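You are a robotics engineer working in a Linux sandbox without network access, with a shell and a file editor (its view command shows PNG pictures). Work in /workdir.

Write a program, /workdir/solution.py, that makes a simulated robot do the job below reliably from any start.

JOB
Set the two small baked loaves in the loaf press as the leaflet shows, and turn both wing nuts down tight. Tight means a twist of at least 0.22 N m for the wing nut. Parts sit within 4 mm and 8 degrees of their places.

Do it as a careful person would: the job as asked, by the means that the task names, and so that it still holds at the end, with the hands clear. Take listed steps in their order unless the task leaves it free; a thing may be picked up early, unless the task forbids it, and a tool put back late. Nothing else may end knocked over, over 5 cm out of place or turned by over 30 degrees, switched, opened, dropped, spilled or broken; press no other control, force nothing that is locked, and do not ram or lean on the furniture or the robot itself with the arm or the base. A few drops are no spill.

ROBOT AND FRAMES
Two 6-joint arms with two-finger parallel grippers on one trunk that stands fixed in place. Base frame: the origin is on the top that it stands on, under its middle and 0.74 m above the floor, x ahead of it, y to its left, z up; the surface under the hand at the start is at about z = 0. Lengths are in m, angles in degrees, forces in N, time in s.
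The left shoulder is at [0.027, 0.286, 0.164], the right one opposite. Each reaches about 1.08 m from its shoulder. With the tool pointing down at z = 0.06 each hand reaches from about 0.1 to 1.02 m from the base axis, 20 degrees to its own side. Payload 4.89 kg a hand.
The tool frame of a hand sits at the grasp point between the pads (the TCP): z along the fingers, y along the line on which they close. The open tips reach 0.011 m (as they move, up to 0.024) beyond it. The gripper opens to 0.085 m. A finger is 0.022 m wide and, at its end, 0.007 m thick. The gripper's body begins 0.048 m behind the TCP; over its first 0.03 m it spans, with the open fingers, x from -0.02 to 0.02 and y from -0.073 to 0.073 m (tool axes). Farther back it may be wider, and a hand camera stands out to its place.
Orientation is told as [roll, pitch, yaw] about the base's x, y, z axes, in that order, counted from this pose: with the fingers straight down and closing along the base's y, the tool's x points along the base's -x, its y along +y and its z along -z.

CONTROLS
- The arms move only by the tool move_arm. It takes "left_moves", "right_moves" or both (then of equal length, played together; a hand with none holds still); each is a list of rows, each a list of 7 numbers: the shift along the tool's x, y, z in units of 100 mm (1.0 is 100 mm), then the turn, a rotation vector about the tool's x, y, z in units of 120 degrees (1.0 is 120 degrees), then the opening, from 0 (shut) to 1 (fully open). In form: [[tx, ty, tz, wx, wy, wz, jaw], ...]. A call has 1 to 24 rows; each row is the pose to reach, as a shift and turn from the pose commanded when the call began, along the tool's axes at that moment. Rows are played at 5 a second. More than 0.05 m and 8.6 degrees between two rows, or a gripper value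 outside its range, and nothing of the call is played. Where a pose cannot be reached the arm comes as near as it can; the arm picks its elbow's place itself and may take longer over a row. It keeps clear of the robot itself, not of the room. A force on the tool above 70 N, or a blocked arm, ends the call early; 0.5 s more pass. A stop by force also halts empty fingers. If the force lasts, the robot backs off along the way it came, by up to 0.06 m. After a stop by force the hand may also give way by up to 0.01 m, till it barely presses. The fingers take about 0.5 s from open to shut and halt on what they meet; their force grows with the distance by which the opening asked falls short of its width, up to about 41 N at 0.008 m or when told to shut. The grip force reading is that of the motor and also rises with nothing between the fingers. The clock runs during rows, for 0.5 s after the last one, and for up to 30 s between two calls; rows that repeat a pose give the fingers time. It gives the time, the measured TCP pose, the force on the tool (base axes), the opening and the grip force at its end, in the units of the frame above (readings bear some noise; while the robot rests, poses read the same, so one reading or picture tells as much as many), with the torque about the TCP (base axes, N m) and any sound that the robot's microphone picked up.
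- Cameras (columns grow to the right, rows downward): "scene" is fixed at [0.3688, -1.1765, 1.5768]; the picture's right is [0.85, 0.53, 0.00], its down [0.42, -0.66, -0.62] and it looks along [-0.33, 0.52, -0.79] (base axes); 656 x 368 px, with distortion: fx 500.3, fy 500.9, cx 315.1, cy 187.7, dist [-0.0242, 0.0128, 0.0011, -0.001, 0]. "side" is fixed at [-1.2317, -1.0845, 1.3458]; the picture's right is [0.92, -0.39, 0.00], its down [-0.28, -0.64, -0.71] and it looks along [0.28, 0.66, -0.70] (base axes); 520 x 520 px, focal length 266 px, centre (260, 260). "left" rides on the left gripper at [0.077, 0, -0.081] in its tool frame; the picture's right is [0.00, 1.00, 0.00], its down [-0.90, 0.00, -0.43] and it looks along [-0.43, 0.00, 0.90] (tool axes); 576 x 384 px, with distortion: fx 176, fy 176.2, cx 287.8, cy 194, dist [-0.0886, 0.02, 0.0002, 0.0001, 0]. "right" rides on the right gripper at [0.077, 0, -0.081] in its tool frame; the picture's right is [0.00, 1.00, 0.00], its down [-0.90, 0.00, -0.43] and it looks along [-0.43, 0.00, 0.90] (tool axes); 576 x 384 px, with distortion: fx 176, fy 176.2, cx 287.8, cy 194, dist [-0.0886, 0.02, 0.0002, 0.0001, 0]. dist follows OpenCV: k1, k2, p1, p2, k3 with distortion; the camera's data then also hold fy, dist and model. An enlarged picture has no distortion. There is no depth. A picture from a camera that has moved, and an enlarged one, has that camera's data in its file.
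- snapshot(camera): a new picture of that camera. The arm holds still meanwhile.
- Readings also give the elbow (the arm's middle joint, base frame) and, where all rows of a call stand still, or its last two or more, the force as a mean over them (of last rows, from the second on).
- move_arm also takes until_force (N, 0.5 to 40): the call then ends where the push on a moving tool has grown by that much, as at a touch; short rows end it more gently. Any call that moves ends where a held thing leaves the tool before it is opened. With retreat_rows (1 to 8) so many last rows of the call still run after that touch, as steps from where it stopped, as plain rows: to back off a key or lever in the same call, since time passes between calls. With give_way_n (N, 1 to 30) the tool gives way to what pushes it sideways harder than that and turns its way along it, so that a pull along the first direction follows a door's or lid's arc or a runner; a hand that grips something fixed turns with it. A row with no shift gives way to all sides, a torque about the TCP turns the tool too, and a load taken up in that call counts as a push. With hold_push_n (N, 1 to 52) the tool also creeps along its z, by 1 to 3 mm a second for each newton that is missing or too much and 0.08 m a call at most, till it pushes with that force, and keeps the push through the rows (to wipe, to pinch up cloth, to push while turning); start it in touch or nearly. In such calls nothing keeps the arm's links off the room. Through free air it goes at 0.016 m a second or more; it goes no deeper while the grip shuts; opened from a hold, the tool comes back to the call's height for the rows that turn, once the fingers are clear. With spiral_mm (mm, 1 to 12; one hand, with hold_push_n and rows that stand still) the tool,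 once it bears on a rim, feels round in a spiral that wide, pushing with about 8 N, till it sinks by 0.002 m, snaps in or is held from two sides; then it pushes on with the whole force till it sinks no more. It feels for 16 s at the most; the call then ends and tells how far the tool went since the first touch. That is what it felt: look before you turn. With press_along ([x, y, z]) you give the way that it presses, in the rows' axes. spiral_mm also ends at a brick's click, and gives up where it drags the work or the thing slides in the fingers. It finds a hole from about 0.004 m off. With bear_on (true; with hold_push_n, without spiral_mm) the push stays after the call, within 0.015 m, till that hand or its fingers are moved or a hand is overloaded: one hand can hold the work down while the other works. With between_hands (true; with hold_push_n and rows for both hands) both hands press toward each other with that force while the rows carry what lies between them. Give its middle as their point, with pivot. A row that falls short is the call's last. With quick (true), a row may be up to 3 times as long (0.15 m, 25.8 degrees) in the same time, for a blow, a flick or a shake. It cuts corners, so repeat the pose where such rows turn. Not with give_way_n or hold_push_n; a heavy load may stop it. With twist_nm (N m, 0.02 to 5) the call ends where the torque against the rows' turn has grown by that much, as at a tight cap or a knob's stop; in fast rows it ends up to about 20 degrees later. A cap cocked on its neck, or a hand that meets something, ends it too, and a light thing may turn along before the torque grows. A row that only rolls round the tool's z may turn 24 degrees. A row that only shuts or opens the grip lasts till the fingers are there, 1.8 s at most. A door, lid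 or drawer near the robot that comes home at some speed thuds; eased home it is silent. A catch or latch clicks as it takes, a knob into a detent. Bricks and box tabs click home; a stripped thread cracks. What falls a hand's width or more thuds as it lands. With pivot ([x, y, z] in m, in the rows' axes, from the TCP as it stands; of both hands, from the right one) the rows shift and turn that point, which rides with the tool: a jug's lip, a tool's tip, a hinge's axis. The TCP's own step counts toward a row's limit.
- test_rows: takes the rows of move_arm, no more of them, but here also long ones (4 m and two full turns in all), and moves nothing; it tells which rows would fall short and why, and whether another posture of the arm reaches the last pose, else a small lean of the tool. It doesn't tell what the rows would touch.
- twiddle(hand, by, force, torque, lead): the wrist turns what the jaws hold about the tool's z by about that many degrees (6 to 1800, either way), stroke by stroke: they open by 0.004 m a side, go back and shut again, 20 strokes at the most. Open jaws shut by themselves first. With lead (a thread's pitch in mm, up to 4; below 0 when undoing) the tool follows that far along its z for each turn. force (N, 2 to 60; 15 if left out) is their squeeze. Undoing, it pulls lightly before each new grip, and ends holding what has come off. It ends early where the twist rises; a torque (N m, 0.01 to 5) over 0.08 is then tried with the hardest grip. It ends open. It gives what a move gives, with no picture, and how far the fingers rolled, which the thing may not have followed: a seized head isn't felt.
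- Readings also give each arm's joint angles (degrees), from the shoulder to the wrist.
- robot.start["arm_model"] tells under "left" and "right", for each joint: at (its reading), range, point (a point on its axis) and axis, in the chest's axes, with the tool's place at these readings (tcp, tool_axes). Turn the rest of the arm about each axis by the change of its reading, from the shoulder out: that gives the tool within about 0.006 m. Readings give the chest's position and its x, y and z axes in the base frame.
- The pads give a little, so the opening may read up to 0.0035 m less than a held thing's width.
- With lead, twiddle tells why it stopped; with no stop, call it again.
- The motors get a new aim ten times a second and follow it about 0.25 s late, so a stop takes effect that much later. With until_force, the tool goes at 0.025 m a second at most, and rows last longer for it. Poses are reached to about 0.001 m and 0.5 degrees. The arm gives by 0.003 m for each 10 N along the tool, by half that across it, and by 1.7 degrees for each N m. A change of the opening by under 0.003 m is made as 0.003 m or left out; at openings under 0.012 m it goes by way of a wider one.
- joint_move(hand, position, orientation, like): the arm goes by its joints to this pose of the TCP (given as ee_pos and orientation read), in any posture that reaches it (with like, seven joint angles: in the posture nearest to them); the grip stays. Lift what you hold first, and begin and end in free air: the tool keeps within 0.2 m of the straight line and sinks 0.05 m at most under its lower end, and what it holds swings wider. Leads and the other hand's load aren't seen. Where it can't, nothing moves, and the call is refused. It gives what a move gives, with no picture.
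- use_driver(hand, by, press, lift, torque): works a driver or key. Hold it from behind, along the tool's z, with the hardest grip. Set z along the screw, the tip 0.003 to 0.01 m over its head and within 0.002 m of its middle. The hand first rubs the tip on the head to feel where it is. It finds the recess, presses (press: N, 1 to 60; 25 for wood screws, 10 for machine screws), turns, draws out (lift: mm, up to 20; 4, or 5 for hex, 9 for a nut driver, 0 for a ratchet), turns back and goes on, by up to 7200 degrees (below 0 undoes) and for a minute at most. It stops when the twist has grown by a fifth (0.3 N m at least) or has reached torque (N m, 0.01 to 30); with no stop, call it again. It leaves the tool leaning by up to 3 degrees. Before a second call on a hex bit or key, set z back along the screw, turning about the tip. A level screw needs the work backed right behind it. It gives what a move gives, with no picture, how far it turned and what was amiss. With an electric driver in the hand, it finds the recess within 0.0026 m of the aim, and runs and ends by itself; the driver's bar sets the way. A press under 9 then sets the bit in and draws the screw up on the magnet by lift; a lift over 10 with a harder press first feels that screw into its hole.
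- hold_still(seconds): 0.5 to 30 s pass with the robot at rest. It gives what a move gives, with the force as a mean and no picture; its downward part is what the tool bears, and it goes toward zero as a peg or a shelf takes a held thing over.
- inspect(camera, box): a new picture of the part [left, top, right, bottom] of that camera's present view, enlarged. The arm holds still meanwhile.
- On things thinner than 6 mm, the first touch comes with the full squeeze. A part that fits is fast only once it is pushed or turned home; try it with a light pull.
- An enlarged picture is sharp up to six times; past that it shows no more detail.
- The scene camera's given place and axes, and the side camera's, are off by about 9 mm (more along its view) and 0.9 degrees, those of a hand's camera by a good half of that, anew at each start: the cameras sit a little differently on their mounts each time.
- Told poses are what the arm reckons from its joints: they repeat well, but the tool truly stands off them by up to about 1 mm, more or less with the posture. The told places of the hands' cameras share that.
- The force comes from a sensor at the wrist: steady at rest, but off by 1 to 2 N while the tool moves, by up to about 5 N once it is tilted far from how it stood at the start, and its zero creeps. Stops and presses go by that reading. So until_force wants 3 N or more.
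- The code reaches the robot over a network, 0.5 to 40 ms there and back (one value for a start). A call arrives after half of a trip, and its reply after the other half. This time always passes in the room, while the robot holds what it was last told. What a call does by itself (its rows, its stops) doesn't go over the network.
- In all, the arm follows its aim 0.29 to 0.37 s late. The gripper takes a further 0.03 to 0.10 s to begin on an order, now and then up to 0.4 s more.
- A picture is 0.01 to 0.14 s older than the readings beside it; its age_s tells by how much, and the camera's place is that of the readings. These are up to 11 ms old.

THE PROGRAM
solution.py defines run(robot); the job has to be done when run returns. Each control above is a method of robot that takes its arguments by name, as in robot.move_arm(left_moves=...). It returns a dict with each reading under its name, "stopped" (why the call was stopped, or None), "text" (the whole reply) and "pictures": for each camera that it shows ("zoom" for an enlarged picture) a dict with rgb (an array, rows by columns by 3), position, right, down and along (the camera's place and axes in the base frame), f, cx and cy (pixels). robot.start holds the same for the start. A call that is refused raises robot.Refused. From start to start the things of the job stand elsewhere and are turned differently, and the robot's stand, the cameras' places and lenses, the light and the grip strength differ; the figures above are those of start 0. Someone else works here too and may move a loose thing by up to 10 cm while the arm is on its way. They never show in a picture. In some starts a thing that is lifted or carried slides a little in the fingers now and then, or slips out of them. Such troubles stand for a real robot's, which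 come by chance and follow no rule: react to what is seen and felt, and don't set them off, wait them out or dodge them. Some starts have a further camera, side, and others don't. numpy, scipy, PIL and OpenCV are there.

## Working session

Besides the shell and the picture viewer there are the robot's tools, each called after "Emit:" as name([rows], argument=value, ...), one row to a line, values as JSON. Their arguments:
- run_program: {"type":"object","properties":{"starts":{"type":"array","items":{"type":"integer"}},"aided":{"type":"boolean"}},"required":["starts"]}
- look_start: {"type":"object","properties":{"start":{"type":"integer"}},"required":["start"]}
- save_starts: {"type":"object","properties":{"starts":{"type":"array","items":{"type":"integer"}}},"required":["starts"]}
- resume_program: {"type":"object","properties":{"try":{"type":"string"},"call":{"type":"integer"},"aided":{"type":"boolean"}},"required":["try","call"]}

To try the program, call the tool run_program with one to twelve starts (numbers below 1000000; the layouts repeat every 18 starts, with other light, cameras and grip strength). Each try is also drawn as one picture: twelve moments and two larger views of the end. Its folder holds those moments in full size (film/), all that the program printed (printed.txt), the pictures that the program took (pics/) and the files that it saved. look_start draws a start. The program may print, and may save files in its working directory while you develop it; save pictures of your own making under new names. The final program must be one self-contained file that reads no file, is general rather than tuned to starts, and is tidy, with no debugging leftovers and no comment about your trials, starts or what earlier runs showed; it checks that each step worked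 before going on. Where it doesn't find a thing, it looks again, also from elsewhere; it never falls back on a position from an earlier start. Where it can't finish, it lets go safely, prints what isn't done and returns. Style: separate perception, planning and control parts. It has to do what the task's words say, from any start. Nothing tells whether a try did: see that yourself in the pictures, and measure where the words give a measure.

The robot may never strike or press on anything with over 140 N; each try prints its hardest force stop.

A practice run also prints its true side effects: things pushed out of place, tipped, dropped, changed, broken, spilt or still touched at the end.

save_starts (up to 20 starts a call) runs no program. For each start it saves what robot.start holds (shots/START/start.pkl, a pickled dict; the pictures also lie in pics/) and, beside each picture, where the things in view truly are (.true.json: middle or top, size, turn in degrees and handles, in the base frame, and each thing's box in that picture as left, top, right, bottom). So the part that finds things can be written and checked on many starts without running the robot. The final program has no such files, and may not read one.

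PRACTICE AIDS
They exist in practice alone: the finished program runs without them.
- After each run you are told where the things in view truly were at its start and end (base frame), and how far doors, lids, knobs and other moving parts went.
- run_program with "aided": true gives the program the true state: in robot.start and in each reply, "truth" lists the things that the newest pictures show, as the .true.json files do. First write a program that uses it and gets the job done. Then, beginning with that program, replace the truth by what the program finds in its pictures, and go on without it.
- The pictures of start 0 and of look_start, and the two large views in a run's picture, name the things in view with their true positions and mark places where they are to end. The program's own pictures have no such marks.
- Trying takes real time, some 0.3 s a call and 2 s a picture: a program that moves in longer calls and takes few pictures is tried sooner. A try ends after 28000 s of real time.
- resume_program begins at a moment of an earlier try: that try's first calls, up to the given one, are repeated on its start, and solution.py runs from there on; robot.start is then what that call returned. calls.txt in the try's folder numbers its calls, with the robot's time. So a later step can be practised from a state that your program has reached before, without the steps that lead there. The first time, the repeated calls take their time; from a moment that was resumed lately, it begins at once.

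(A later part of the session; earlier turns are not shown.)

```bash
cd /workdir && cat src/e_finder.py src/l_grips.py
```

```text
# ======================================================================================
# Perception: finding the board and the parts
# ======================================================================================

class Plan:
    """A level grid over a region (x from, x to, y from, y to), on which views can be laid together."""

    def __init__(self, region, step):
        self.step = step
        self.x, self.y = np.meshgrid(np.arange(*region[:2], step), np.arange(*region[2:], step))

    def points(self, z):
        return np.stack([self.x, self.y, z + 0 * self.x], -1)

    def material(self, views, name, z):
        """The mean likelihood of a material at a height, and how many views show each cell."""
        total, count = np.zeros(self.x.shape, np.float32), np.zeros(self.x.shape, np.float32)
        for view in views:
            pixels = view.project(self.points(z))[0]
            shown = sample(view.open_pixels().astype(np.uint8), pixels) > 0
            total += shown * sample(view.material(name), pixels)
            count += shown
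        return total / np.maximum(count, 1), count

    def stencil(self, shape, T, band):
        """A filter that takes the mean over a shape's footprint, less the mean over a band round it."""
        half = int((np.abs(transform(T, shape.corners)[:, :2]).max() + band) / self.step) + 2
        inside = np.zeros((2 * half + 1, 2 * half + 1), np.uint8)
        for piece in shape.pieces:
            outline = np.rint(8 * (transform(T, piece)[:, :2] / self.step + half)).astype(np.int32)
            cv2.fillConvexPoly(inside, cv2.convexHull(outline), 1, shift=3)
        around = band_round(inside, band / self.step)
        return (inside / inside.sum() - around / around.sum()).astype(np.float32)


def band_round(mask, width):
    gaps = cv2.distanceTransform(1 - mask, cv2.DIST_L2, 3)
    return (gaps > 0) & (gaps <= max(width, 1.5))


def board_hue(views):
    """The hue of the green board as one camera shows it."""
    hues = np.vstack([view.hues()[view.filled][::23] for view in views])
    green = np.array(PLAIN_GREEN)
    for reach in (0.22, 0.15, 0.1, 0.1):
        near = np.linalg.norm(hues - green, axis=1) < reach
        if near.any():
            green = np.median(hues[near], 0)
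    return green


def find_board(views, region):
    """The pose of the green board, with its y pointing away from the robot, or None."""
    plan = Plan(region, 3 * MM)
    height = 2 * BOARD_SOLID.half[2]
    green = ndimage.binary_opening(plan.material(views, "green", height)[0] > 0.6, iterations=3)
    if green.sum() * plan.step ** 2 < BOARD_SOLID.half[0] * BOARD_SOLID.half[1]:
        return None
    corners = cv2.boxPoints(cv2.minAreaRect(np.c_[plan.x[green], plan.y[green]].astype(np.float32))).astype(float)
    length = max(corners[1] - corners[0], corners[2] - corners[1], key=np.linalg.norm)
    guess = shift(*corners.mean(0)) @ turn(EZ, heading(length * -np.sign(length[1])))
    return fit_shape(BOARD_SHAPE, guess, views, 14 * MM, belief([0.02, 0.02, 1e-6], [1e-4, 1e-4, 3]), 0.8 * MM).pose


def find_leaflet(views, board):
    """The pose of the leaflet that stands behind the board."""
    hold = belief([0.03, 0.03, 1e-6], [1e-4, 1e-4, 3])
    fits = [fit_shape(LEAFLET_SHAPE, board @ shift(x=along) @ LEAFLET_BEHIND_BOARD, views, 16 * MM, hold, 1 * MM)
            for along in (0, -0.025, 0.025)]
    return max(fits, key=lambda fit: fit.score).pose


class Ground:
    """The table top and the level slabs on it, on which parts come to rest."""

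    def __init__(self, slabs):
        self.slabs = slabs

    def heights(self, points):
        heights = np.zeros(points.shape[:-1])
        for slab in self.slabs:
            local = np.abs((points - slab.frame[:3, 3]) @ slab.frame[:3, :3])
            over = (local[..., :2] < slab.half[:2]).all(-1)
            heights = np.where(over, np.maximum(heights, slab.frame[2, 3] + slab.half[2]), heights)
        return heights

    def resting(self, kind, T):
        """The poses in which a part may rest at a place: level, and leaning over a slab's edge."""
        middle, points = transform(T, kind.middle), transform(T, kind.skin)
        poses = [(moved(T, EZ * (self.heights(middle) - points[:, 2].min())), True)]
        for slab in self.slabs:
            local = transform(inverse(slab.frame), middle)[:2]
            side = np.argmax(np.abs(local) - slab.half[:2])
            if abs(abs(local[side]) - slab.half[side]) < kind.radius:
                hinge = np.cross(EZ, slab.frame[:3, side] * np.sign(local[side]))
                leaning = [self._leaning(kind, T, middle, hinge, tilt) for tilt in range(3, 34, 2)]
                mismatch, leant = min(leaning, key=lambda entry: entry[0])
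                if mismatch < 2.5 * MM:
                    poses.append((leant, False))
        return poses

    def _leaning(self, kind, T, middle, hinge, tilt):
        T = shift(*middle) @ turn(hinge, tilt) @ shift(*-middle) @ T
        points = transform(T, kind.skin)
        heights = self.heights(points)
        lifts, high = heights - points[:, 2], heights == heights.max()
        mismatch = abs(lifts[high].max() - lifts[~high].max()) if not high.all() else np.inf
        return mismatch, moved(T, EZ * lifts.max())


def colour_contrast(kind, T, views):
    """How much more of the part's material its silhouette holds than a band round it."""
    contrasts = []
    for view in views:
        pixels, depth = view.project(transform(T, kind.shape.corners))
        band = 4 * MM * view.f / depth.mean()
        low, high = (np.clip(end, 0, view.size).astype(int) for end in (pixels.min(0) - band, pixels.max(0) + band + 2))
        if (high - low).min() > 4:
            window = np.s_[low[1]:high[1], low[0]:high[0]]
            inside, shown = view.silhouette(kind.shape, T, low, high - low), view.open_pixels()[window]
            likely = view.material(kind.material)[window]
            within, around = likely[shown & (inside > 0)], likely[shown & band_round(inside, band)]
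            if len(around) > 20 and len(within) > 0.3 * inside.sum() > 0:
                contrasts.append(within.mean() - around.mean())
    return float(np.mean(contrasts)) if contrasts else 0.0


def resting_belief(T, level, rolls=False, spread=8 * MM):
    """What is known beforehand of a part that rests at about a pose."""
    hold = belief([spread, spread, 0.15 * MM], [0.15, 0.15, 20]) if level else belief([spread, spread, 4 * MM], [7, 7, 20])
    if rolls and level:
        axis = T[:3, 2]
        hold[3:, 3:] = belief(1, [0.7, 15, 20], pose(np.c_[unit(np.cross(axis, EZ)), axis, EZ]))[3:, 3:]
    return hold


def judged_fit(kind, guess, views, reach, hold):
    """A fit whose score also counts the colours within its silhouette."""
    fit = fit_shape(kind.shape, guess, views, reach, hold)
    if fit.score > 0:
        fit.score = 0.6 * fit.score + 0.4 * min(1.0, colour_contrast(kind, fit.pose, views) / 0.8)
    return fit


class Finder:
    """Searches views for the parts of one kind: first by colour and footprint, then by their edges."""
    HOPELESS_SCORE, GOOD_SCORE, SURE_SCORE = 0.3, 0.45, 0.68
    LEAST_CONTRAST = 0.12

    def __init__(self, views, ground, region, taken):
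        self.views, self.ground, self.region, self.taken = views, ground, region, list(taken)

    def find(self, kind, count):
        """The poses of up to count parts that lie outside the taken solids, the surest first."""
        found = []
        for usual in (True, False):
            rests = [rest for rest in kind.rests if rest.usual == usual]
            if rests and len(found) < count:
                fits = [self._best_fit(kind, guesses) for guesses in self._places(kind, rests, count + 3)]
                for fit in sorted(fits, key=lambda fit: -fit.score):
                    thing = Thing(kind, fit.pose)
                    if len(found) < count and fit.score > self.GOOD_SCORE and self._free(thing.middle[None])[0]:
                        found.append(fit.pose)
                        self.taken += thing.solids()
        return found

    def rough_pose(self, kind):
        """Where the colours alone put an upright part, or None."""
        places = self._places(kind, kind.rests[:1], 1)
        return self.ground.resting(kind, places[0][0][1])[0][0] if places else None

    def _free(self, points):
        return np.min([solid.distances(points) for solid in self.taken] + [np.ones(len(points))], 0) > 4 * MM

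    def _places(self, kind, rests, most):
        """For each of the likeliest places, the (rest, pose) guesses that suit the colours there."""
        plan = Plan(self.region, 3 * MM if kind.radius > 0.04 else 1.5 * MM)
        guesses, responses = [], []
        for rest in rests:
            height = np.ptp(transform(rest.tip, kind.shape.pieces[0])[:, 2])
            levels = self.ground.heights(plan.points(0)) + rest.raised + 0.7 * height
            likely = plan.material(self.views, kind.material, levels)[0]
            for yaw in np.arange(0, max(rest.period, 1), kind.yaw_step):
                guesses.append((rest, kind.lying(rest, yaw)))
                responses.append(cv2.filter2D(likely, -1, plan.stencil(kind.shape, guesses[-1][1], 8 * MM)))
        responses = np.array(responses) * self._free(plan.points(levels).reshape(-1, 3)).reshape(levels.shape)
        places = []
        while len(places) < most and responses.max() > self.LEAST_CONTRAST:
            peak = np.unravel_index(responses.max(0).argmax(), levels.shape)
            gaps = np.hypot(plan.x - plan.x[peak], plan.y - plan.y[peak])
            near = gaps < 8 * MM
            local, x, y = responses[:, near], plan.x[near], plan.y[near]
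            order = np.argsort(-local.max(1))[:3 if kind.radius > 0.04 else None]
            places.append([(guesses[k][0], shift(x[local[k].argmax()], y[local[k].argmax()]) @ guesses[k][1]) for k in order])
            responses[:, gaps < min(1.2 * kind.radius, 0.05)] = 0
        return places

    def _best_fit(self, kind, guesses):
        """The best fit from the guesses at one place; a doubtful one is tried again from all round it."""
        place = guesses[0][1][:3, 3]
        views = [view for view in self.views if view.covers(view.project(place)[0])] or self.views
        tried = sorted(((self._rested_fit(kind, rest, guess, views), rest, guess) for rest, guess in guesses),
                       key=lambda entry: entry[0].score)
        best = tried[-1][0]
        for _, rest, guess in {id(entry[1]): entry for entry in tried}.values():
            for way in ring(16, 0, sides=6):
                if self.HOPELESS_SCORE < best.score < self.SURE_SCORE:
                    best = max(best, self._rested_fit(kind, rest, moved(guess, way), views), key=lambda fit: fit.score)
        return best

    def _rested_fit(self, kind, rest, guess, views):
        fits = [judged_fit(kind, moved(T, EZ * rest.raised), views, 6 * MM, resting_belief(T, level, rest.rolls))
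                for T, level in self.ground.resting(kind, guess)]
        return max(fits, key=lambda fit: fit.score)


# ======================================================================================
# Planning: how each part is held, and where it belongs
# ======================================================================================

def finger_reach(gap):
    """How far the finger tips stand beyond the TCP at an opening."""
    return np.sqrt(0.0575 ** 2 - (gap / 2 - 0.0057) ** 2) - 0.033


@dataclass
class Grip:
    tool: np.ndarray  # the pose of the tool in the part's frame
    width: float
    cost: float = 0.0

    @property
    def lowest(self):
        """The height of the shut finger tips' lowest corner in the part's frame."""
        reach = finger_reach(self.width)
        return transform(self.tool, [(x, y * self.width, reach) for x in (-11 * MM, 11 * MM) for y in (-0.5, 0.5)])[:, 2].min()


def grips(width, height, inset, leans, across=(90,), along=0, cost=0.0):
    """Grips whose finger tips reach an inset past a point of the part, with the camera on either side.

    The jaws close at the angles `across` to the part's length, and the tool leans about that line.
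    """
    tips = shift(z=inset * MM - finger_reach(width * MM))
    return [Grip(shift(along * MM, 0, height * MM) @ turn(EZ, way - 90) @ turn(EY, lean) @ DOWN @ turn(EZ, side) @ tips,
                 width * MM, cost + 0.3 * (side > 0 and lean > 0))
            for way in across for lean in leans for side in (0, 180)]


GRIPS = {
    "base": grips(66, 20, 1.7, [0]),
    "mould": grips(57.5, 43, 10, [0, 15, 30]) + grips(57.5, 43, 10, [0, 15, 30], along=20, cost=0.6),
    "loaf": grips(47, 33, 8, [0]) + grips(47, 33, 8, [15, 30], cost=0.5),
    "plate": grips(16, 22, 8, [0, 20, 35], across=(90,)) + grips(16, 22, 8, [0, 20, 35], across=(0, 30, 60, 120, 150), cost=0.3),
    "spacer": grips(32, 20, 8, [0, 15, 30, 45, 60, 75, 90]),
    "bar": grips(32, 8, 5, [0], along=-20)[:1] + grips(32, 8, 5, [0, 15, 30], cost=1.0),
    "washer": grips(24, 2, 4.5, [0]) + grips(24, 2, 1.7, [0], cost=1.0) + grips(24, 2, 3.5, [15], cost=1.0),
    "wing nut": (grips(42, 16.8, 10.8, [0], across=(0,)) + grips(42, 16.8, 8, [20, 35], across=(0,))
                 + grips(42, 16.8, 8.1, [90], across=(0,)) + grips(42, 13.8, 5.4, [75], across=(0,))
                 + grips(42, 11, 3, [60], across=(0,), cost=0.5) + grips(42, 10, 0.5, [45], across=(0,), cost=1.5)),
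}
SCREWING_GRIP = GRIPS["wing nut"][0]           # by the tips of the wings
FORK_GRIP = grips(21, 16.8, 6.7, [0])[0]       # loosely astride the wings, which then bear on the fingers' edges


@dataclass(eq=False)
class Seat:
    """The place of a part on the part that carries it. Heights count up from that place."""
    kind: Kind
    host: Thing
    offset: np.ndarray
    entry: float                    # the height at which the part first meets its guide
    release: float = 0.0            # the height at which it is let go
    finger_floor: float = -np.inf   # the height below which the finger tips find no room
    firm: bool = True               # whether it may be pressed into place
    any_turn: bool = False          # whether the part's turn about its own z is of no matter
    rough: bool = False             # whether the part is just to be got out of the hand
    ways: np.ndarray = None         # its allowed poses there, if not the upright ones
    thing: Thing = None             # the part that has been put there

    @property
    def pose(self):
        return self.offset if self.host is None else self.host.pose @ self.offset

    @property
    def variants(self):
        """All the poses, in the seat's frame, in which the part is rightly placed."""
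        if self.ways is not None:
            return self.ways
        if self.any_turn and not self.kind.is_round:
            return np.array([turn(EZ, yaw) for yaw in range(0, 360, 15)])
        return self.kind.symmetries

    def release_height(self, grip):
        return max(self.release, self.finger_floor - grip.lowest)


def mould_seat(base, side):
    return Seat(MOULD, base, shift(side * SEAT_X * MM, 0, SEAT_Z * MM), entry=4 * MM)


def loaf_seat(mould):
    return Seat(LOAF, mould, shift(z=3 * MM), entry=51 * MM, finger_floor=53 * MM, firm=False)


def plate_seat(mould):
    return Seat(PLATE, mould, shift(z=43 * MM), entry=11 * MM, release=2 * MM, firm=False)


def spacer_seat(plate):
    return Seat(SPACER, plate, shift(z=8 * MM), entry=21 * MM, release=2.5 * MM, firm=False, any_turn=True)


def bar_seat(base):
    return Seat(BAR, base, shift(z=SHOULDER_Z * MM), entry=(STUD_TOP_Z - SHOULDER_Z) * MM)


def washer_seat(base, side):
    return Seat(WASHER, base, shift(side * STUD_X * MM, 0, 114 * MM), entry=(STUD_TOP_Z - 114) * MM, finger_floor=1.5 * MM, any_turn=True)


def nut_seat(base, side):
    """Where a wing nut rests on the first thread of a stud, before it is turned."""
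    return Seat(NUT, base, shift(side * STUD_X * MM, 0, 125 * MM), entry=(STUD_TOP_Z - 125) * MM, release=1.5 * MM, any_turn=True)
```

```bash
cd /workdir && cat src/m_kinematics.py src/n_room.py src/o_paths.py src/p_planner.py
```

```text
# ======================================================================================
# Planning: the arms' kinematics and the room that they take
# ======================================================================================

def spins(axis, radians):
    """Rotation matrices about one axis, for an array of angles."""
    K = np.cross(axis, np.eye(3)).T
    a = np.asarray(radians)[..., None, None]
    return np.eye(3) + np.sin(a) * K + (1 - np.cos(a)) * (K @ K)


def swing(axis, a, b):
    """The angles in radians about the axis that take directions a towards directions b."""
    return np.arctan2(np.cross(a, b) @ axis, (a * b).sum(-1) - (a @ axis) * (b @ axis))


def rotated(R, v):
    return (R @ np.asarray(v)[..., None])[..., 0]


class Kinematics:
    """Closed-form model of a six-joint arm with its elbow up, from the axes that the robot tells."""
    WRIST_BENDS = (20, 160)
    JOINT_MARGIN = 3.0

    def __init__(self, model, chest):
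        self.joints = [i for i, axis in enumerate(model["axis"]) if np.any(axis)]
        self.rest = np.array(model["at"])[self.joints]
        self.limits = np.array(model["range"])[self.joints] + [self.JOINT_MARGIN, -self.JOINT_MARGIN]
        self.limits[4] = self.WRIST_BENDS
        self.points = transform(chest, np.array(model["point"])[self.joints])
        self.axes = unit(np.array(model["axis"])[self.joints] @ chest[:3, :3].T)
        self.tool = chest @ pose(Rotation.from_matrix(np.array(model["tool_axes"]).T).as_matrix(), model["tcp"])
        self.wrist = self.points[4] + self.axes[4] * ((self.points[5] - self.points[4]) @ self.axes[4])
        self.link_of_ball, self.balls = self._link_balls()

    def _link_balls(self):
        foot, shoulder, elbow, hinge, knuckle = self.points[:5]
        inward = unit(knuckle - hinge)
        upper = elbow + inward * ((shoulder - elbow) @ inward)
        links = [(0, foot - 0.1 * EZ, foot + 0.02 * EZ, 0.06, 4),
                 (1, shoulder - 0.1 * inward, shoulder + 0.02 * inward, 0.06, 4), (1, shoulder, upper, 0.05, 12),
                 (2, elbow + 0.02 * inward, elbow + 0.14 * inward, 0.055, 4), (2, elbow, hinge, 0.038, 13),
                 (3, hinge - 0.02 * inward, knuckle, 0.04, 5), (4, knuckle, self.wrist, 0.04, 4)]
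        owners = np.concatenate([[link] * count for link, *_, count in links])
        return owners, np.vstack([string_of_balls(*link[1:]) for link in links])

    def motions(self, angles):
        """How each link has moved from its rest, for rows of joint angles: shape (rows, 6, 4, 4)."""
        turns = np.radians(np.atleast_2d(angles) - self.rest)
        chain = np.tile(np.eye(4), (len(turns), 6, 1, 1))
        for i in range(6):
            R = spins(self.axes[i], turns[:, i])
            chain[:, i, :3, :3], chain[:, i, :3, 3] = R, self.points[i] - R @ self.points[i]
            if i:
                chain[:, i] = chain[:, i - 1] @ chain[:, i]
        return chain

    def poses(self, angles):
        return self.motions(angles)[:, 5] @ self.tool

    def link_centres(self, angles):
        motions = self.motions(angles)[:, self.link_of_ball]
        return rotated(motions[..., :3, :3], self.balls[:, :3]) + motions[..., :3, 3]

    def solve(self, poses):
        """Joint angles for a stack of tool poses, and which of them the arm reaches."""
        (foot, shoulder, elbow, hinge), (up, side, _, hinge_axis, bend_axis, roll_axis) = self.points[:4], self.axes
        motion = poses @ inverse(self.tool)
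        R = motion[:, :3, :3]
        wrist = R @ self.wrist + motion[:, :3, 3] - foot
        height, offset = wrist @ up, (self.wrist - foot) @ side
        ahead = np.cross(side, up) * np.sign(np.cross(side, up) @ (self.wrist - foot))
        reach_squared = (wrist ** 2).sum(1) - height ** 2 - offset ** 2
        planar = np.sqrt(np.abs(reach_squared))[:, None] * ahead + offset * side + height[:, None] * up
        pan = swing(up, planar, wrist)
        R = spins(up, -pan) @ R
        pitch = swing(side, bend_axis, np.cross(side, R @ roll_axis) * np.sign(np.cross(side, roll_axis) @ bend_axis))
        R = spins(side, -pitch) @ R
        bend = swing(bend_axis, roll_axis, R @ roll_axis)
        roll = swing(roll_axis, bend_axis, spins(bend_axis, -bend) @ R @ bend_axis)
        span = foot + planar - spins(side, pitch) @ (self.wrist - hinge) - shoulder
        upper, fore, span = (v - (v @ side)[..., None] * side for v in (elbow - shoulder, hinge - elbow, span))
        cosine = ((span ** 2).sum(1) - upper @ upper - fore @ fore) / (2 * np.linalg.norm(upper) * np.linalg.norm(fore))
        flex = np.arccos(np.clip(cosine, -1, 1)) - swing(side, upper, fore)
        lift = swing(side, upper + spins(side, flex) @ fore, span)
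        turns = np.c_[pan, lift, flex, (pitch - lift - flex) * np.sign(hinge_axis @ side), bend, roll]
        middle = self.limits.mean(1)
        angles = (self.rest + np.degrees(turns) - middle + 180) % 360 - 180 + middle
        within = ((angles >= self.limits[:, 0]) & (angles <= self.limits[:, 1])).all(1)
        return angles, within & (reach_squared > 0.05 ** 2) & (np.abs(cosine) < 0.97)


@functools.lru_cache(256)
def hand_balls(gap):
    """Balls that fill the gripper at an opening, in the tool frame: those of its body, then the fingers'."""
    y, z = gap / 2 / MM, finger_reach(gap) / MM
    body = [(0, 0, -120, 42), (0, 0, -155, 41), (0, 0, -190, 41), (0, 0, -225, 44), (0, 0, -260, 46),
            (80, 0, -99, 20), (52, 0, -115, 13), (-42, 0, -96, 18), (-42, 0, -112, 18),
            (0, 9, -68, 21), (0, -9, -68, 21), (0, 24, -88, 21), (0, -24, -88, 21)]
    finger = [(x, y + 3.5, z - back, 3.7) for x in (-7.5, 0, 7.5) for back in (3.7, 10, 17, 25, 33)]
    finger += [(x, y + out, z, 0) for x in (-10.5, 10.5) for out in (0, 7)]
    finger += [(0, y + 7, z - back, 7) for back in (13, 24, 35)]
    for x in (-1, 1):
        finger += list(string_of_balls((5 * x, y + 25, z - 51), (5 * x, 61, -85), 10, 4))
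        finger += list(string_of_balls((11 * x, y + 9, z - 46), (11 * x, 13, -77), 9, 4))
    return MM * np.array(body), MM * np.vstack([finger, np.array(finger) * [1, -1, 1, 1]])


class Room:
    """The solids and balls that a moving arm has to keep clear of."""
    FAR = 0.03

    def __init__(self, solids, balls):
        self.solids, self.balls = solids, balls

    def clearance(self, centres, radii, floor=0.0):
        """For each row of balls, its least distance from anything in the room, up to FAR."""
        gaps = np.minimum(centres[..., 2] - radii - floor, self.FAR)
        low, high = centres.min((0, 1)) - radii.max() - self.FAR, centres.max((0, 1)) + radii.max() + self.FAR
        radii = np.broadcast_to(radii, gaps.shape)
        for solid in self.solids:
            if (solid.low < high).all() and (solid.high > low).all():
                near = centres[..., 2] - radii < solid.high[2] + self.FAR
                gaps[near] = np.minimum(gaps[near], solid.distances(centres[near]) - radii[near])
        for ball in self.balls:
            if (ball[:3] - ball[3] < high).all() and (ball[:3] + ball[3] > low).all():
                gaps = np.minimum(gaps, np.linalg.norm(centres - ball[:3], axis=-1) - ball[3] - radii)
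        return gaps.min(1)


def placed_balls(poses, balls):
    return np.einsum("nij,mj->nmi", poses[:, :3, :3], balls[:, :3]) + poses[:, None, :3, 3]


def ball_gaps(centres, radii, other_centres, other_radii):
    """Row by row, the least distance between two sets of balls."""
    squares = (centres ** 2).sum(-1)[:, :, None] + (other_centres ** 2).sum(-1)[:, None] - 2 * centres @ other_centres.swapaxes(1, 2)
    return (np.sqrt(np.abs(squares)) - radii[:, None] - other_radii).min((1, 2))


@functools.lru_cache(1)
def open_hand_balls():
    """A few balls that fill the fully open hand: those of the gripper, then those of the wrist behind it."""
    body, fingers = hand_balls(FULL_OPENING)
    balls = np.vstack([body, fingers[fingers[:, 3] > 5 * MM]])
    return balls[balls[:, 2] > -0.14], balls[balls[:, 2] <= -0.14]


class Reach:
    """Tells where one arm can go in a room."""
    ARM_MARGIN, BODY_MARGIN = 16 * MM, 2 * MM
    SELF_MARGIN = 26 * MM  # the robot will not bring its own parts any nearer to each other
    BLOCKED = -2 * MM

    def __init__(self, kinematics, room, floor):
        self.kinematics, self.room = kinematics, room
        self.floor = floor  # the height that the hand and its load have to stay above

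    def check(self, poses, gap, load=None):
        """Joint angles and clearances of a stack of tool poses; the clearance is -1 where out of reach."""
        angles, reached = self.kinematics.solve(poses)
        clearance = np.where(reached, Room.FAR, -1.0)
        body, fingers = hand_balls(round(gap, 3))
        for balls in (fingers, body + [0, 0, 0, self.BODY_MARGIN], load):
            alive = clearance > self.BLOCKED
            if balls is not None and alive.any():
                gaps = self.room.clearance(placed_balls(poses[alive], balls), balls[:, 3], self.floor)
                clearance[alive] = np.minimum(clearance[alive], gaps)
        alive = clearance > self.BLOCKED
        if alive.any():
            clearance[alive] = np.minimum(clearance[alive], self._arm_clearance(angles[alive], poses[alive], load))
        return angles, clearance

    def _arm_clearance(self, angles, poses, load):
        """How far the arm's links stay from the room, from each other and from the hand and its load."""
        arm = self.kinematics
        link, centres, radii = arm.link_of_ball, arm.link_centres(angles), arm.balls[:, 3]
        gripper, wrist = open_hand_balls()
        pairs = [(placed_balls(poses, gripper), gripper[:, 3] + self.SELF_MARGIN, link < 4),
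                 (placed_balls(poses, wrist), wrist[:, 3] + self.SELF_MARGIN, link < 2),
                 (centres[:, link > 2], radii[link > 2] + self.SELF_MARGIN + 8 * MM, link < 2)]
        if load is not None:
            pairs.append((placed_balls(poses, load[::4]), load[::4, 3] + self.ARM_MARGIN, link < 4))
        gaps = [ball_gaps(places, sizes, centres[:, near], radii[near]) for places, sizes, near in pairs]
        return np.min(gaps + [self.room.clearance(centres[:, link > 0], radii[link > 0] + self.ARM_MARGIN)], 0)


def arm_balls(kinematics, angles):
    """Balls that the other arm has to keep out of, in the base frame."""
    hand = np.vstack(open_hand_balls())
    centres = np.vstack([kinematics.link_centres(angles)[0], placed_balls(kinematics.poses(angles), hand)[0]])
    return np.c_[centres, np.r_[kinematics.balls[:, 3], hand[:, 3]] + Reach.SELF_MARGIN]


def load_balls(kind, in_hand):
    """Points all over a held part, in the tool frame."""
    _, kept = np.unique(np.round(kind.skin / (8 * MM)), axis=0, return_index=True)
    return np.c_[transform(in_hand, kind.skin[kept]), np.full(len(kept), 2 * MM)]


def eased(rows):
    """Shares of a way, row by row, that start and end at half speed."""
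    steps = np.ones(int(np.ceil(max(rows, 1))) + 1)
    steps[[0, -1]] = 0.5
    return np.cumsum(steps) / steps.sum()


def straight(A, B, step=ROW_STEP):
    return list(blend(A, B, eased(max(distance(A, B) / step, turn_between(A, B) / ROW_TURN))))


def by_joints(kinematics, first, last):
    """Rows of tool poses along the way on which all joints turn evenly."""
    probe = kinematics.poses(np.linspace(first, last, 13))
    rate = max(max(distance(A, B) / ROW_STEP, turn_between(A, B) / ROW_TURN) for A, B in zip(probe, probe[1:]))
    return list(kinematics.poses(first + (last - first) * eased(12 * rate)[:, None]))


def thinned(path, count):
    """At most count poses of a path, evenly spread and ending with its last."""
    return [path[i] for i in np.unique(np.linspace(len(path) - 1, 0, count, endpoint=False).round().astype(int))]


def nearest_on_path(path, T):
    """The pose on a path of rows that is nearest to T."""
    best = []
    for A, B in zip(path, path[1:]):
        way, offset = (difference(end, A) * [1, 1, 1, 0.1, 0.1, 0.1] for end in (B, T))
        share = np.clip(offset @ way / max(way @ way, 1e-12), 0, 1)
        best.append((np.linalg.norm(offset - share * way), blend(A, B, [share])[0]))
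    return min(best, key=lambda entry: entry[0])[1]


PARKED = {"left": shift(0.3, 0.26, 0.56) @ turn(EZ, -90) @ DOWN, "right": shift(0.3, -0.26, 0.56) @ turn(EZ, 90) @ DOWN}


class Router:
    """Plans collision-free ways for one arm at a time."""
    WANTED, LEAST = 14 * MM, 3 * MM
    LIFTS = (0.0, 0.02, 0.05, 0.08, 0.12, 0.18, 0.26)

    def __init__(self, kinematics, scene):
        self.kinematics, self.scene = kinematics, scene

    def angles(self, hand, T):
        return self.kinematics[hand].solve(T[None])[0][0]

    def reach(self, hand, without=(), floor=0.0, other_pose=None):
        """The reach of a hand while the other one is at a pose, or parked."""
        idle = other(hand)
        balls = arm_balls(self.kinematics[idle], self.angles(idle, PARKED[idle] if other_pose is None else other_pose))
        return Reach(self.kinematics[hand], Room(self.scene.solids(without), balls), floor)

    def routes(self, hand, poses, target, gap, load=None):
        """Rows that take a hand up, across and down to the target, for each free way; the better ones first."""
        arm, start = self.kinematics[hand], poses[hand]
        held, points = (None, None) if load is None else (load.thing, load.balls)
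        floor = 0.0 if held is self.scene.base else self.scene.unknown_height()
        low, high = (self.reach(hand, [held], level, poses[other(hand)]) for level in (0.0, floor))
        balls = np.vstack(hand_balls(round(gap, 3)) + (() if load is None else (points,)))
        lowest = (placed_balls(np.array([start, target]), balls)[..., 2] - balls[:, 3]).min(1)
        upright_need = max(-0.05, min(self.LEAST, low.check(np.array([start, target]), gap, points)[1].min() - 2 * MM))
        narrow = []
        for detour, lift in itertools.product((False, True), self.LIFTS):
            first, last = (moved(T, EZ * max(0.0, floor + self.WANTED + 2 * MM + lift - z)) for T, z in zip((start, target), lowest))
            upright = np.vstack([blend(start, first, np.linspace(0, 1, 12)), blend(last, target, np.linspace(0, 1, 12))])
            if low.check(upright, gap, points)[1].min() < upright_need:
                continue
            stations = [self.angles(hand, T) for T in (first, last)]
            if detour:
                open_air = self.angles(hand, shift(0.4, PARKED[hand][1, 3], 0.25 + lift) @ DOWN)
                stations.insert(1, np.r_[open_air[:5], (stations[0][5] + stations[1][5]) / 2])
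            legs = [by_joints(arm, *ends) for ends in zip(stations, stations[1:])]
            across = np.vstack([np.linspace(a, b, 4 * len(leg)) for a, b, leg in zip(stations, stations[1:], legs)])
            clearance = high.check(arm.poses(across), gap, points)[1]
            at_ends = min(clearance[0], clearance[-1]) - MM
            legs = [straight(start, first)] * (distance(start, first) > MM) + legs
            legs += [straight(last, target)] * (distance(last, target) > MM)
            path = [T for leg in legs for T in leg + leg[-1:]]
            if clearance.min() > min(self.WANTED, max(2 * self.LEAST, at_ends)):
                yield path
            elif clearance.min() > min(self.LEAST, max(at_ends, Reach.BLOCKED)):
                narrow.append((clearance.min(), path))
        yield from (path for _, path in sorted(narrow, key=lambda entry: -entry[0]))


@dataclass
class Load:
    """A part in a hand."""
    hand: str
    thing: Thing
    in_hand: np.ndarray  # its pose in the tool frame
    width: float

    @property
    def balls(self):
        return load_balls(self.thing.kind, self.in_hand)


@dataclass
class Stance:
    """Where a hand takes or leaves a part, and the way up from there."""
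    cost: float
    tool: np.ndarray
    variant: np.ndarray
    rise: np.ndarray
    opening: float

    @property
    def up(self):
        return unit(self.rise)

    @property
    def above(self):
        return moved(self.tool, self.rise)


@dataclass
class Transfer:
    thing: Thing
    seat: Seat
    hand: str
    grip: Grip
    pick: Stance
    place: Stance

    @property
    def cost(self):
        return self.grip.cost + self.pick.cost + self.place.cost


def levelled(kind, T):
    """A part's pose, but with a lying wing nut rolled so that its wings are level."""
    if kind is NUT and abs(T[2, 2]) < 0.5:
        return unspun(T, pose(np.c_[np.cross(EZ, T[:3, 2]) * np.sign(T[2, 1]), EY, EZ]))
    return T


class Planner:
    """Chooses the hand, the grip and the poses with which a part gets to its seat."""
    PICK_RISE, FIRST_LIFT, PLACE_RISE = 0.07, 0.02, 0.025
    SPARES = ((14 * MM, 0.0), (7 * MM, 1.5))  # how much wider the jaws may open, at what cost
    RELEASE_SPARE = 9 * MM

    def __init__(self, router):
        self.router, self.scene = router, router.scene

    def _best_stance(self, reach, grip, frame, variants, spare, rise, up=None):
        """The handiest way to hold a part whose pose is any of the variants within a frame, or None."""
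        tools = frame @ variants @ grip.tool
        usable = (tools[:, 2, 2] < 0.2) & (np.abs(tools[:, 2, 1]) < 0.6)
        if not usable.any():
            return None
        variants, tools = variants[usable], tools[usable]
        ups = unit(EZ - tools[:, 2:3, 1] * tools[:, :3, 1]) if up is None else np.tile(up, (len(tools), 1))
        costs = (np.degrees(np.arccos(np.clip(-tools[:, 2, 2], -1, 1))) / 40) ** 2
        costs += np.abs(tools[:, 1, 3] - reach.kinematics.points[0, 1]) ** 2
        tightest = np.full(len(tools), Room.FAR)
        opening = min(grip.width + spare, FULL_OPENING)
        for height, gap in ((0, grip.width), (0, opening), (10 * MM, opening), (0.5 * rise, opening), (rise, opening)):
            alive = np.flatnonzero(np.isfinite(costs))
            if len(alive) == 0:
                return None
            poses = tools[alive]
            poses[:, :3, 3] += height * ups[alive]
            angles, clearance = reach.check(poses, gap)
            costs[alive] += 0.15 * ((angles[:, 4] - 90) / 60) ** 4 + 0.1 * (angles[:, 5] / 165) ** 8
            costs[alive[clearance < (1.5 * MM if height else -MM)]] = np.inf
            if height:
                tightest[alive] = np.minimum(tightest[alive], clearance)
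        costs += 3 * np.clip(1 - tightest / (10 * MM), 0, 1) ** 2
        k = costs.argmin()
        return Stance(costs[k], tools[k], variants[k], rise * ups[k], opening) if np.isfinite(costs[k]) else None

    def taking(self, reach, kind, T, grip):
        """The best stance for taking a part that rests at a pose."""
        for spare, cost in self.SPARES:
            stance = self._best_stance(reach, grip, levelled(kind, T), kind.symmetries, spare, self.PICK_RISE)
            if stance:
                stance.cost += cost
                return stance
        return None

    def leaving(self, reach, seat, grip):
        """The best stance for leaving a part at a seat."""
        release = seat.release_height(grip)
        return self._best_stance(reach, grip, seat.pose @ shift(z=release), seat.variants, self.RELEASE_SPARE,
                                 seat.entry - release + self.PLACE_RISE, seat.pose[:3, 2])

    def transfers(self, thing, seats, without=()):
        """All the ways of bringing a part straight to one of the seats, the best first."""
        found = []
        for hand in HANDS:
            reach = self.router.reach(hand, [thing, *without])
            for grip in GRIPS[thing.kind.name]:
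                pick = self.taking(reach, thing.kind, thing.pose, grip)
                for seat in seats if pick else ():
                    place = self.leaving(reach, seat, grip)
                    if place:
                        found.append(Transfer(thing, seat, hand, grip, pick, place))
        return sorted(found, key=lambda transfer: transfer.cost)

    def spots(self, thing, rest, yaws, room):
        """Seats on the board with room round them for a part, the nearest to its present place first."""
        kind, half = thing.kind, BOARD_SOLID.half
        grid = np.array([(x, y, 2 * half[2]) for x in np.arange(-half[0], half[0], 0.01) for y in np.arange(-half[1], half[1], 0.01)])
        solids, found = self.scene.solids([thing], board=False), []
        for yaw in yaws:
            lying = kind.lying(rest, yaw)
            points = load_balls(kind, lying)[:, :3]
            lying, points = moved(lying, -EZ * points[:, 2].min()), points[points[:, 2] < points[:, 2].min() + 0.03][::3]
            cells = grid[(np.abs(grid[:, :2]) + np.abs(points[:, :2]).max(0) < half[:2] + 0.1 * kind.radius).all(1)]
            outlines = transform(self.scene.board, cells[:, None] + points * [1, 1, 0] + 0.005 * EZ)
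            gaps = np.min([solid.distances(outlines.reshape(-1, 3)) for solid in solids], 0).reshape(outlines.shape[:2]).min(1)
            turned = min(turn_between(self.scene.board @ lying @ symmetry, thing.pose) for symmetry in kind.symmetries)
            costs = np.linalg.norm(transform(self.scene.board, cells) - thing.middle, axis=1) / 0.1 + turned / 60
            costs += 4 * np.clip(1 - gaps / room, 0, 1) ** 2
            found += [(costs[k], cells[k], lying) for k in np.argsort(costs)[:40:10] if gaps[k] > 6 * MM]
        return [Seat(kind, None, self.scene.board @ shift(*cell), entry=0.0, release=0.5 * MM, any_turn=kind.is_round or kind is NUT,
                     ways=lying @ kind.symmetries) for _, cell, lying in sorted(found, key=lambda entry: entry[0])]

    def base_is_steady(self, base):
        """Whether the base lies level, with its studs over what carries it."""
        studs = transform(base.pose, [(side * STUD_X * MM, 0, 0) for side in (-1, 1)] + [(0, side * 0.03, 0) for side in (-1, 1)])
        return bool(np.abs(self.scene.ground().heights(studs) - studs[:, 2]).max() < 2.5 * MM)

    def steadyings(self, base):
        """Transfers of the base to level places close by."""
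        for seat in self.spots(base, BASE.rests[0], np.arange(0, 180, 7.5), 0.035)[:30]:
            yield from (transfer for transfer in self.transfers(base, [seat])[:2] if transfer.cost < 3)

    def stagings(self, thing, seats):
        """Transfers of a part to free spots from which it can be brought to one of the seats, the best first."""
        found = []
        for rest in thing.kind.rests:
            if rest.usual and not rest.raised:
                for spot in self.spots(thing, rest, np.arange(0, max(rest.period, 1), 45), 0.09)[:8]:
                    firsts = self.transfers(thing, [spot])[:2]
                    seconds = firsts and self.transfers(Thing(thing.kind, spot.pose @ spot.variants[0]), seats, [thing])
                    found += [(first.cost + second.cost, first) for first in firsts for second in seconds[:1]]
        return [first for _, first in sorted(found, key=lambda entry: entry[0])]

    def turnings(self, axis, grip, gap, yaws, sweep):
        """The hands and yaws from which a grip has room to turn clockwise about an axis, the best first."""
        found = []
        for hand in HANDS:
            reach = self.router.reach(hand, self.scene.of_kind(NUT))
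            for first in yaws:
                tools = np.array([axis @ turn(EZ, yaw) @ grip.tool for yaw in np.linspace(first, first - sweep, 13)])
                angles, clearance = reach.check(tools, gap)
                rolls = angles[:, 5]
                if np.ptp(rolls) < sweep + 5 and clearance.min() > MM:
                    found.append((1e-5 * np.abs(rolls).max() + 0.01 * distance(axis, PARKED[hand]) - clearance.min(), hand, first))
        return [entry[1:] for entry in sorted(found)]
```

```bash
cd /workdir && cat src/s_arms.py src/t_mover.py src/u_surveyor.py
```

```text
# ======================================================================================
# Control: moving the arms and taking pictures
# ======================================================================================

class Setback(Exception):
    """Something has not worked out, and may be tried again."""


class Arms:
    """Both arms. Keeps the latest readings, and the poses and openings that were commanded."""
    ROWS_PER_CALL = 24

    def __init__(self, robot):
        self.robot, self.reading = robot, robot.start
        self.aim = {hand: self.pose(hand) for hand in HANDS}
        self.opening = {hand: min(self.gap(hand), FULL_OPENING) for hand in HANDS}

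    def pose(self, hand):
        rotation = Rotation.from_euler("xyz", self.reading[f"{hand}_orientation"], degrees=True).as_matrix()
        return pose(rotation, self.reading[f"{hand}_ee_pos"]) @ DOWN

    def gap(self, hand):
        return self.reading[f"{hand}_finger_gap"]

    def squeeze(self, hand):
        return self.reading[f"{hand}_grip_force"]

    def force(self, hand):
        return np.array(self.reading[f"{hand}_contact_force"])

    def torque(self, hand):
        return np.array(self.reading[f"{hand}_ft_torque"])

    def play(self, hand, path, **options):
        """Plays a list of tool poses. Returns why it was stopped, or None."""
        for part in np.array_split(np.arange(len(path)), -(-len(path) // self.ROWS_PER_CALL)):
            stopped = self._call(hand, [path[i] for i in part], options)
            if stopped:
                return stopped
        return None

    def can_play(self, hand, path):
        """Whether the robot itself expects to reach each of a few poses, one after the other."""
        try:
            reply = self.robot.test_rows(**{f"{hand}_moves": [self._row(hand, T) for T in path]})
        except self.robot.Refused:
            return True
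        return "every row is in reach" in reply["text"]

    def _call(self, hand, path, options):
        try:
            self.reading = self.robot.move_arm(**{f"{hand}_moves": [self._row(hand, T) for T in path]}, **options)
        except self.robot.Refused as refusal:
            raise Setback(f"the robot refused a move: {refusal}") from refusal
        stopped, now = self.reading["stopped"], self.pose(hand)
        slack = 1 if "out of reach" in self.reading["text"] else 4
        if stopped and "on the row's line" in stopped:
            self.aim[hand] = nearest_on_path([self.aim[hand]] + path, now)
        elif stopped or "hold_push_n" in options:
            self.aim[hand] = now
        elif distance(now, path[-1]) > 3 * MM * slack or turn_between(now, path[-1]) > 1.5 * slack:
            self.aim[hand] = now
            raise Setback(f"the {hand} hand fell short of its aim")
        else:
            self.aim[hand] = path[-1]
        return stopped

    def _row(self, hand, T):
        step = inverse(self.aim[hand]) @ T
        row = np.r_[step[:3, 3] / 0.1, np.degrees(rotation_vector(step)) / 120, self.opening[hand] / FULL_OPENING]
        return row.tolist()

    def go(self, hand, target, step=0.03, **options):
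        """Moves the tool straight to a pose."""
        return self.play(hand, straight(self.aim[hand], target, step), **options)

    def set_jaws(self, hand, opening):
        self.opening[hand] = float(np.clip(opening, 0, FULL_OPENING))
        return self.play(hand, [self.aim[hand]])

    def rest(self, seconds=0.5):
        self.reading = self.robot.hold_still(seconds=seconds)

    def settle(self, hand):
        """Lets a free hand come to rest, and corrects the record of its commanded pose."""
        self.rest()
        self.aim[hand] = blend(self.aim[hand], self.pose(hand), [0.4])[0]


class HandCamera:
    """The camera on one hand, with the mount that places it on the tool."""
    SHARP_ZOOM = 6

    def __init__(self, arms, hand):
        self.arms, self.hand = arms, hand
        picture = arms.robot.start["pictures"][hand]
        self.size = np.array(picture["rgb"].shape[1::-1])
        self.lens = np.array([[picture["f"], 0, picture["cx"]], [0, picture.get("fy", picture["f"]), picture["cy"]], [0, 0, 1]])
        self.distortion = np.array(picture.get("dist", np.zeros(5)), float)
        self.mount = inverse(arms.pose(hand)) @ pose(self._told_axes(picture), picture["position"])
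        self.told_mount, self.green = self.mount, np.array(PLAIN_GREEN)

    @staticmethod
    def _told_axes(picture):
        return Rotation.from_matrix(np.array([picture["right"], picture["down"], picture["along"]]).T).as_matrix()

    def enlarge(self, middle, zoom):
        """A view of the part of the picture round a pixel."""
        half = self.size / 2 / np.clip(zoom, 1, self.SHARP_ZOOM)
        middle = np.clip(middle, half, self.size - half)
        box = np.round(np.r_[middle - half, middle + half]).astype(int).tolist()
        picture = self.arms.robot.inspect(camera=self.hand, box=box)["pictures"]["zoom"]
        tool = pose(self._told_axes(picture) @ self.told_mount[:3, :3].T, self.arms.pose(self.hand)[:3, 3])
        return View(picture["rgb"], picture["f"], (picture["cx"] - 0.5, picture["cy"] - 0.5), tool, self.mount)

    def _pixel_box(self, points, border):
        local = transform(inverse(self.arms.pose(self.hand) @ self.mount), points)
        local[:, 2] = np.maximum(local[:, 2], 0.02)
        local[:, :2] = np.clip(local[:, :2], -2 * local[:, 2:], 2 * local[:, 2:])
        pixels = cv2.projectPoints(local, np.zeros(3), np.zeros(3), self.lens, self.distortion)[0][:, 0]
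        return np.clip(pixels.min(0) - border, 0, self.size), np.clip(pixels.max(0) + border, 0, self.size)

    def look_at(self, points, tiles=1):
        """The most enlarged view that shows all the points, stitched from tiles x tiles pictures."""
        low, high = self._pixel_box(points, border=5)
        span = np.maximum(high - low, 1) / tiles
        zoom = (self.size / (span + 6 * (tiles > 1))).min()
        views = [self.enlarge(low + span * (np.array(place) + 0.5), zoom) for place in np.ndindex(tiles, tiles)]
        view = views[0] if tiles == 1 else stitched(views)
        view.green = self.green
        view.add_screen(hand_shape(round(self.arms.gap(self.hand), 3)), view.tool)
        return view


class Mover:
    """Takes one hand at a time along planned routes, with the other one out of the way."""
    ROUTES_TRIED = 6

    def __init__(self, arms, router):
        self.arms, self.router = arms, router
        self.load = None

    def _routes(self, hand, target):
        load = self.load if self.load and self.load.hand == hand else None
        gap = max(self.arms.gap(hand), self.arms.opening[hand])
        return itertools.islice(self.router.routes(hand, self.arms.aim, target, gap, load), self.ROUTES_TRIED)

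    def way(self, hand, target, onward=()):
        """A route to a pose that the robot expects to manage, as it does the poses after it; or None."""
        room = Arms.ROWS_PER_CALL - len(onward)
        return next((path for path in self._routes(hand, target) if self.arms.can_play(hand, thinned(path, room) + list(onward))), None)

    def travel(self, hand, target):
        """Goes to a pose and comes to rest there."""
        path = self.way(hand, target)
        if path is None:
            raise Setback(f"the {hand} hand finds no free way")
        stopped = self.arms.play(hand, path)
        self.arms.settle(hand)
        if stopped:
            raise Setback(f"the {hand} hand was stopped on its way")

    def park(self, hand):
        if distance(self.arms.aim[hand], PARKED[hand]) > 0.01:
            self.travel(hand, PARKED[hand])

    def rehearses(self, transfer):
        """Whether there are ways for the whole of a transfer."""
        hand, pick, place = transfer.hand, transfer.pick, transfer.place
        self.park(other(hand))
        load = Load(hand, transfer.thing, inverse(transfer.grip.tool), transfer.grip.width)
        lifted = {**self.arms.aim, hand: moved(pick.tool, Planner.FIRST_LIFT * EZ)}
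        carries = itertools.islice(self.router.routes(hand, lifted, place.above, load.width, load), 2)
        return any(self.way(hand, pick.above, [pick.tool, *thinned(carry, 12), place.tool]) for carry in carries)

    def slide(self, hand, offset, step=0.03):
        """Moves the tool straight by an offset."""
        self.arms.go(hand, moved(self.arms.aim[hand], offset), step)

    def feel(self, hand, target, force, step):
        """Moves slowly towards a pose; tells whether it met something on the way."""
        return bool(self.arms.go(hand, target, step, until_force=force))


def vantage(camera, point, yaw, lean, length):
    """The tool pose that sets a hand's camera at a distance from a point."""
    axes = turn(EZ, yaw) @ turn(EY, lean) @ DOWN
    return moved(axes, point - transform(axes, camera.mount[:3, 3] + length * EZ))


class Surveyor:
    """Moves the hand cameras about to calibrate them and to find things."""
    OVERLOOKS = {"left": ((0.46, 0.23), (0.26, 0.29)), "right": ((0.46, -0.18), (0.26, -0.25))}
    HALVES = {"left": (-0.04, 0.54), "right": (-0.5, 0.1)}
    SIDES = {"left": 1, "right": -1}
    CALIBRATION_SIGHTS = ((90, 10), (20, 30), (-20, -25), (-90, 25))  # yaw and lean
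    GOOD_CALIBRATION = 0.5
    HEIGHTS = (0.4, 0.36, 0.43)

    def __init__(self, mover, cameras, scene):
        self.mover, self.cameras, self.scene = mover, cameras, scene
        self.heights = itertools.cycle(self.HEIGHTS)
        self.calibrated = False

    def look(self, hand, points, tiles=1):
        view = self.cameras[hand].look_at(points, tiles)
        if self.scene.leaflet is not None:
            view.add_screen(LEAFLET_SHAPE, self.scene.leaflet)
        return view

    def _look_past_load(self, hand, points):
        view, load = self.look(hand, points, tiles=2), self.mover.load
        if load and load.hand == hand:
            view.add_screen(load.thing.kind.shape, view.tool @ load.in_hand)
        return view

    def overlook(self):
        """For each hand, views of its half of the table, from another height than the last time."""
        views, height = {}, next(self.heights)
        for hand, spots in self.OVERLOOKS.items():
            corners = np.array([(x, y, 0.02) for x in Scene.REGION[:2] for y in self.HALVES[hand]])
            views[hand] = []
            for x, y in spots:
                self.mover.travel(hand, shift(x, y, height) @ turn(EZ, -90 * self.SIDES[hand]) @ DOWN)
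                views[hand].append(self._look_past_load(hand, corners))
            self.mover.park(hand)
        return views

    def survey(self):
        """Finds the board, calibrates both cameras on the bar, and then finds all the parts."""
        self.scene.leaflet = None
        by_hand = self.overlook()
        views = by_hand["left"] + by_hand["right"]
        for hand in HANDS:
            self.cameras[hand].green = board_hue(by_hand[hand])
            for view in by_hand[hand]:
                view.green = self.cameras[hand].green
        self._find_furniture(views)
        bar = self._finder(views, Scene.REGION).rough_pose(BAR)
        if bar is None:
            raise Setback("the bar is not in sight")
        for hand in HANDS:
            self._calibrate(hand, bar, by_hand[hand])
        self._find_furniture(views)
        for view in views:
            view.add_screen(LEAFLET_SHAPE, self.scene.leaflet)
        self._find_lost(self.scene.things, views, Scene.REGION)
        self.calibrated = True

    def _find_furniture(self, views):
        board = find_board(views, Scene.REGION)
        if board is None:
            raise Setback("the board is not in sight")
        self.scene.board, self.scene.leaflet = board, find_leaflet(views, board)

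    def _finder(self, views, region):
        for view in views:
            view.blockers = []
        return Finder(views, self.scene.ground(), region, self.scene.solids(board=False))

    def _find_lost(self, things, views, region):
        for kind in KINDS:
            wanted = [thing for thing in things if thing.kind is kind and thing.lost and (kind is BASE or not thing.placed)]
            for thing, T in zip(wanted, self._finder(views, region).find(kind, len(wanted))):
                self.scene.record(thing, T)

    def _calibrate(self, hand, bar, overlooks):
        camera, middle = self.cameras[hand], transform(bar, BAR.middle)
        around = transform(bar, block(310, 90, 0, 14))
        self.mover.park(other(hand))
        views = []
        for yaw, lean in self.CALIBRATION_SIGHTS:
            self.stand_over(hand, middle, self.SIDES[hand] * yaw, lean, 0.26)
            views.append(self.look(hand, around))
        hold, best = belief([0.01, 0.01, 0.1 * MM], [0.05, 0.05, 3]), (None, 0.0)
        for offset in [0 * EX] + [7 * MM * sign * axis for axis in (EX, EY, EZ) for sign in (-1, 1)]:
            found = calibrated_mount(camera.told_mount, moved(camera.told_mount, offset), views + overlooks, BAR.shape, bar, hold)
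            best = max(best, found, key=lambda entry: entry[1])
        if best[1] < self.GOOD_CALIBRATION:
            raise Setback(f"the {hand} camera's views do not agree")
        camera.mount = best[0]
        for view in overlooks:
            view.remount(camera.mount)

    def stand_over(self, hand, point, yaw, lean, length):
        """Brings a camera as near to a wanted vantage as the room allows."""
        reach = self.mover.router.reach(hand, floor=self.scene.unknown_height())
        for swerve, share, extra in itertools.product((0, 30, -30, 180), (1, 0.6, 0), (0, 0.02, 0.04, 0.07)):
            T = vantage(self.cameras[hand], point, yaw + swerve, share * lean, length + extra)
            if reach.check(T[None], self.mover.arms.opening[hand])[1][0] > 8 * MM and self.mover.way(hand, T):
                return self.mover.travel(hand, T)
        raise Setback("there is no room to look from")

    def search(self, thing):
        """Looks for a lost part: round where it was last seen, and then over the whole table."""
        if thing.pose is not None:
            place, reach = thing.middle, 0.12 + thing.kind.radius
            hand = HANDS[bool(place[1] < self.scene.board[1, 3])]
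            region = (place[0] - reach, place[0] + reach, place[1] - reach, place[1] + reach)
            corners = np.array([(x, y, 0.02) for x in region[:2] for y in region[2:]])
            middle = np.array([np.clip(place[0], 0.27, 0.45), np.clip(place[1], -0.3, 0.33), 0.02])
            self.mover.park(other(hand))
            views = []
            for yaw, lean in ((-90 * self.SIDES[hand], 10), (0, -12)):
                self.stand_over(hand, middle, yaw, lean, 0.33)
                views.append(self._look_past_load(hand, corners))
            self._find_lost([thing], views, region)
        if thing.lost:
            self.refresh()
        if thing.lost:
            raise Setback(f"a {thing.kind.name} is not to be found")

    def refresh(self):
        """Looks over the whole table and finds all the loose parts anew."""
        for hand in HANDS:
            self.mover.park(hand)
        views = sum(self.overlook().values(), [])
        held = self.mover.load and self.mover.load.thing
        loose = [thing for thing in self.scene.things if thing is not held and not thing.placed]
        for thing in loose:
            self.scene.lose(thing)
        self._find_lost([self.scene.base] + loose, views, Scene.REGION)
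```

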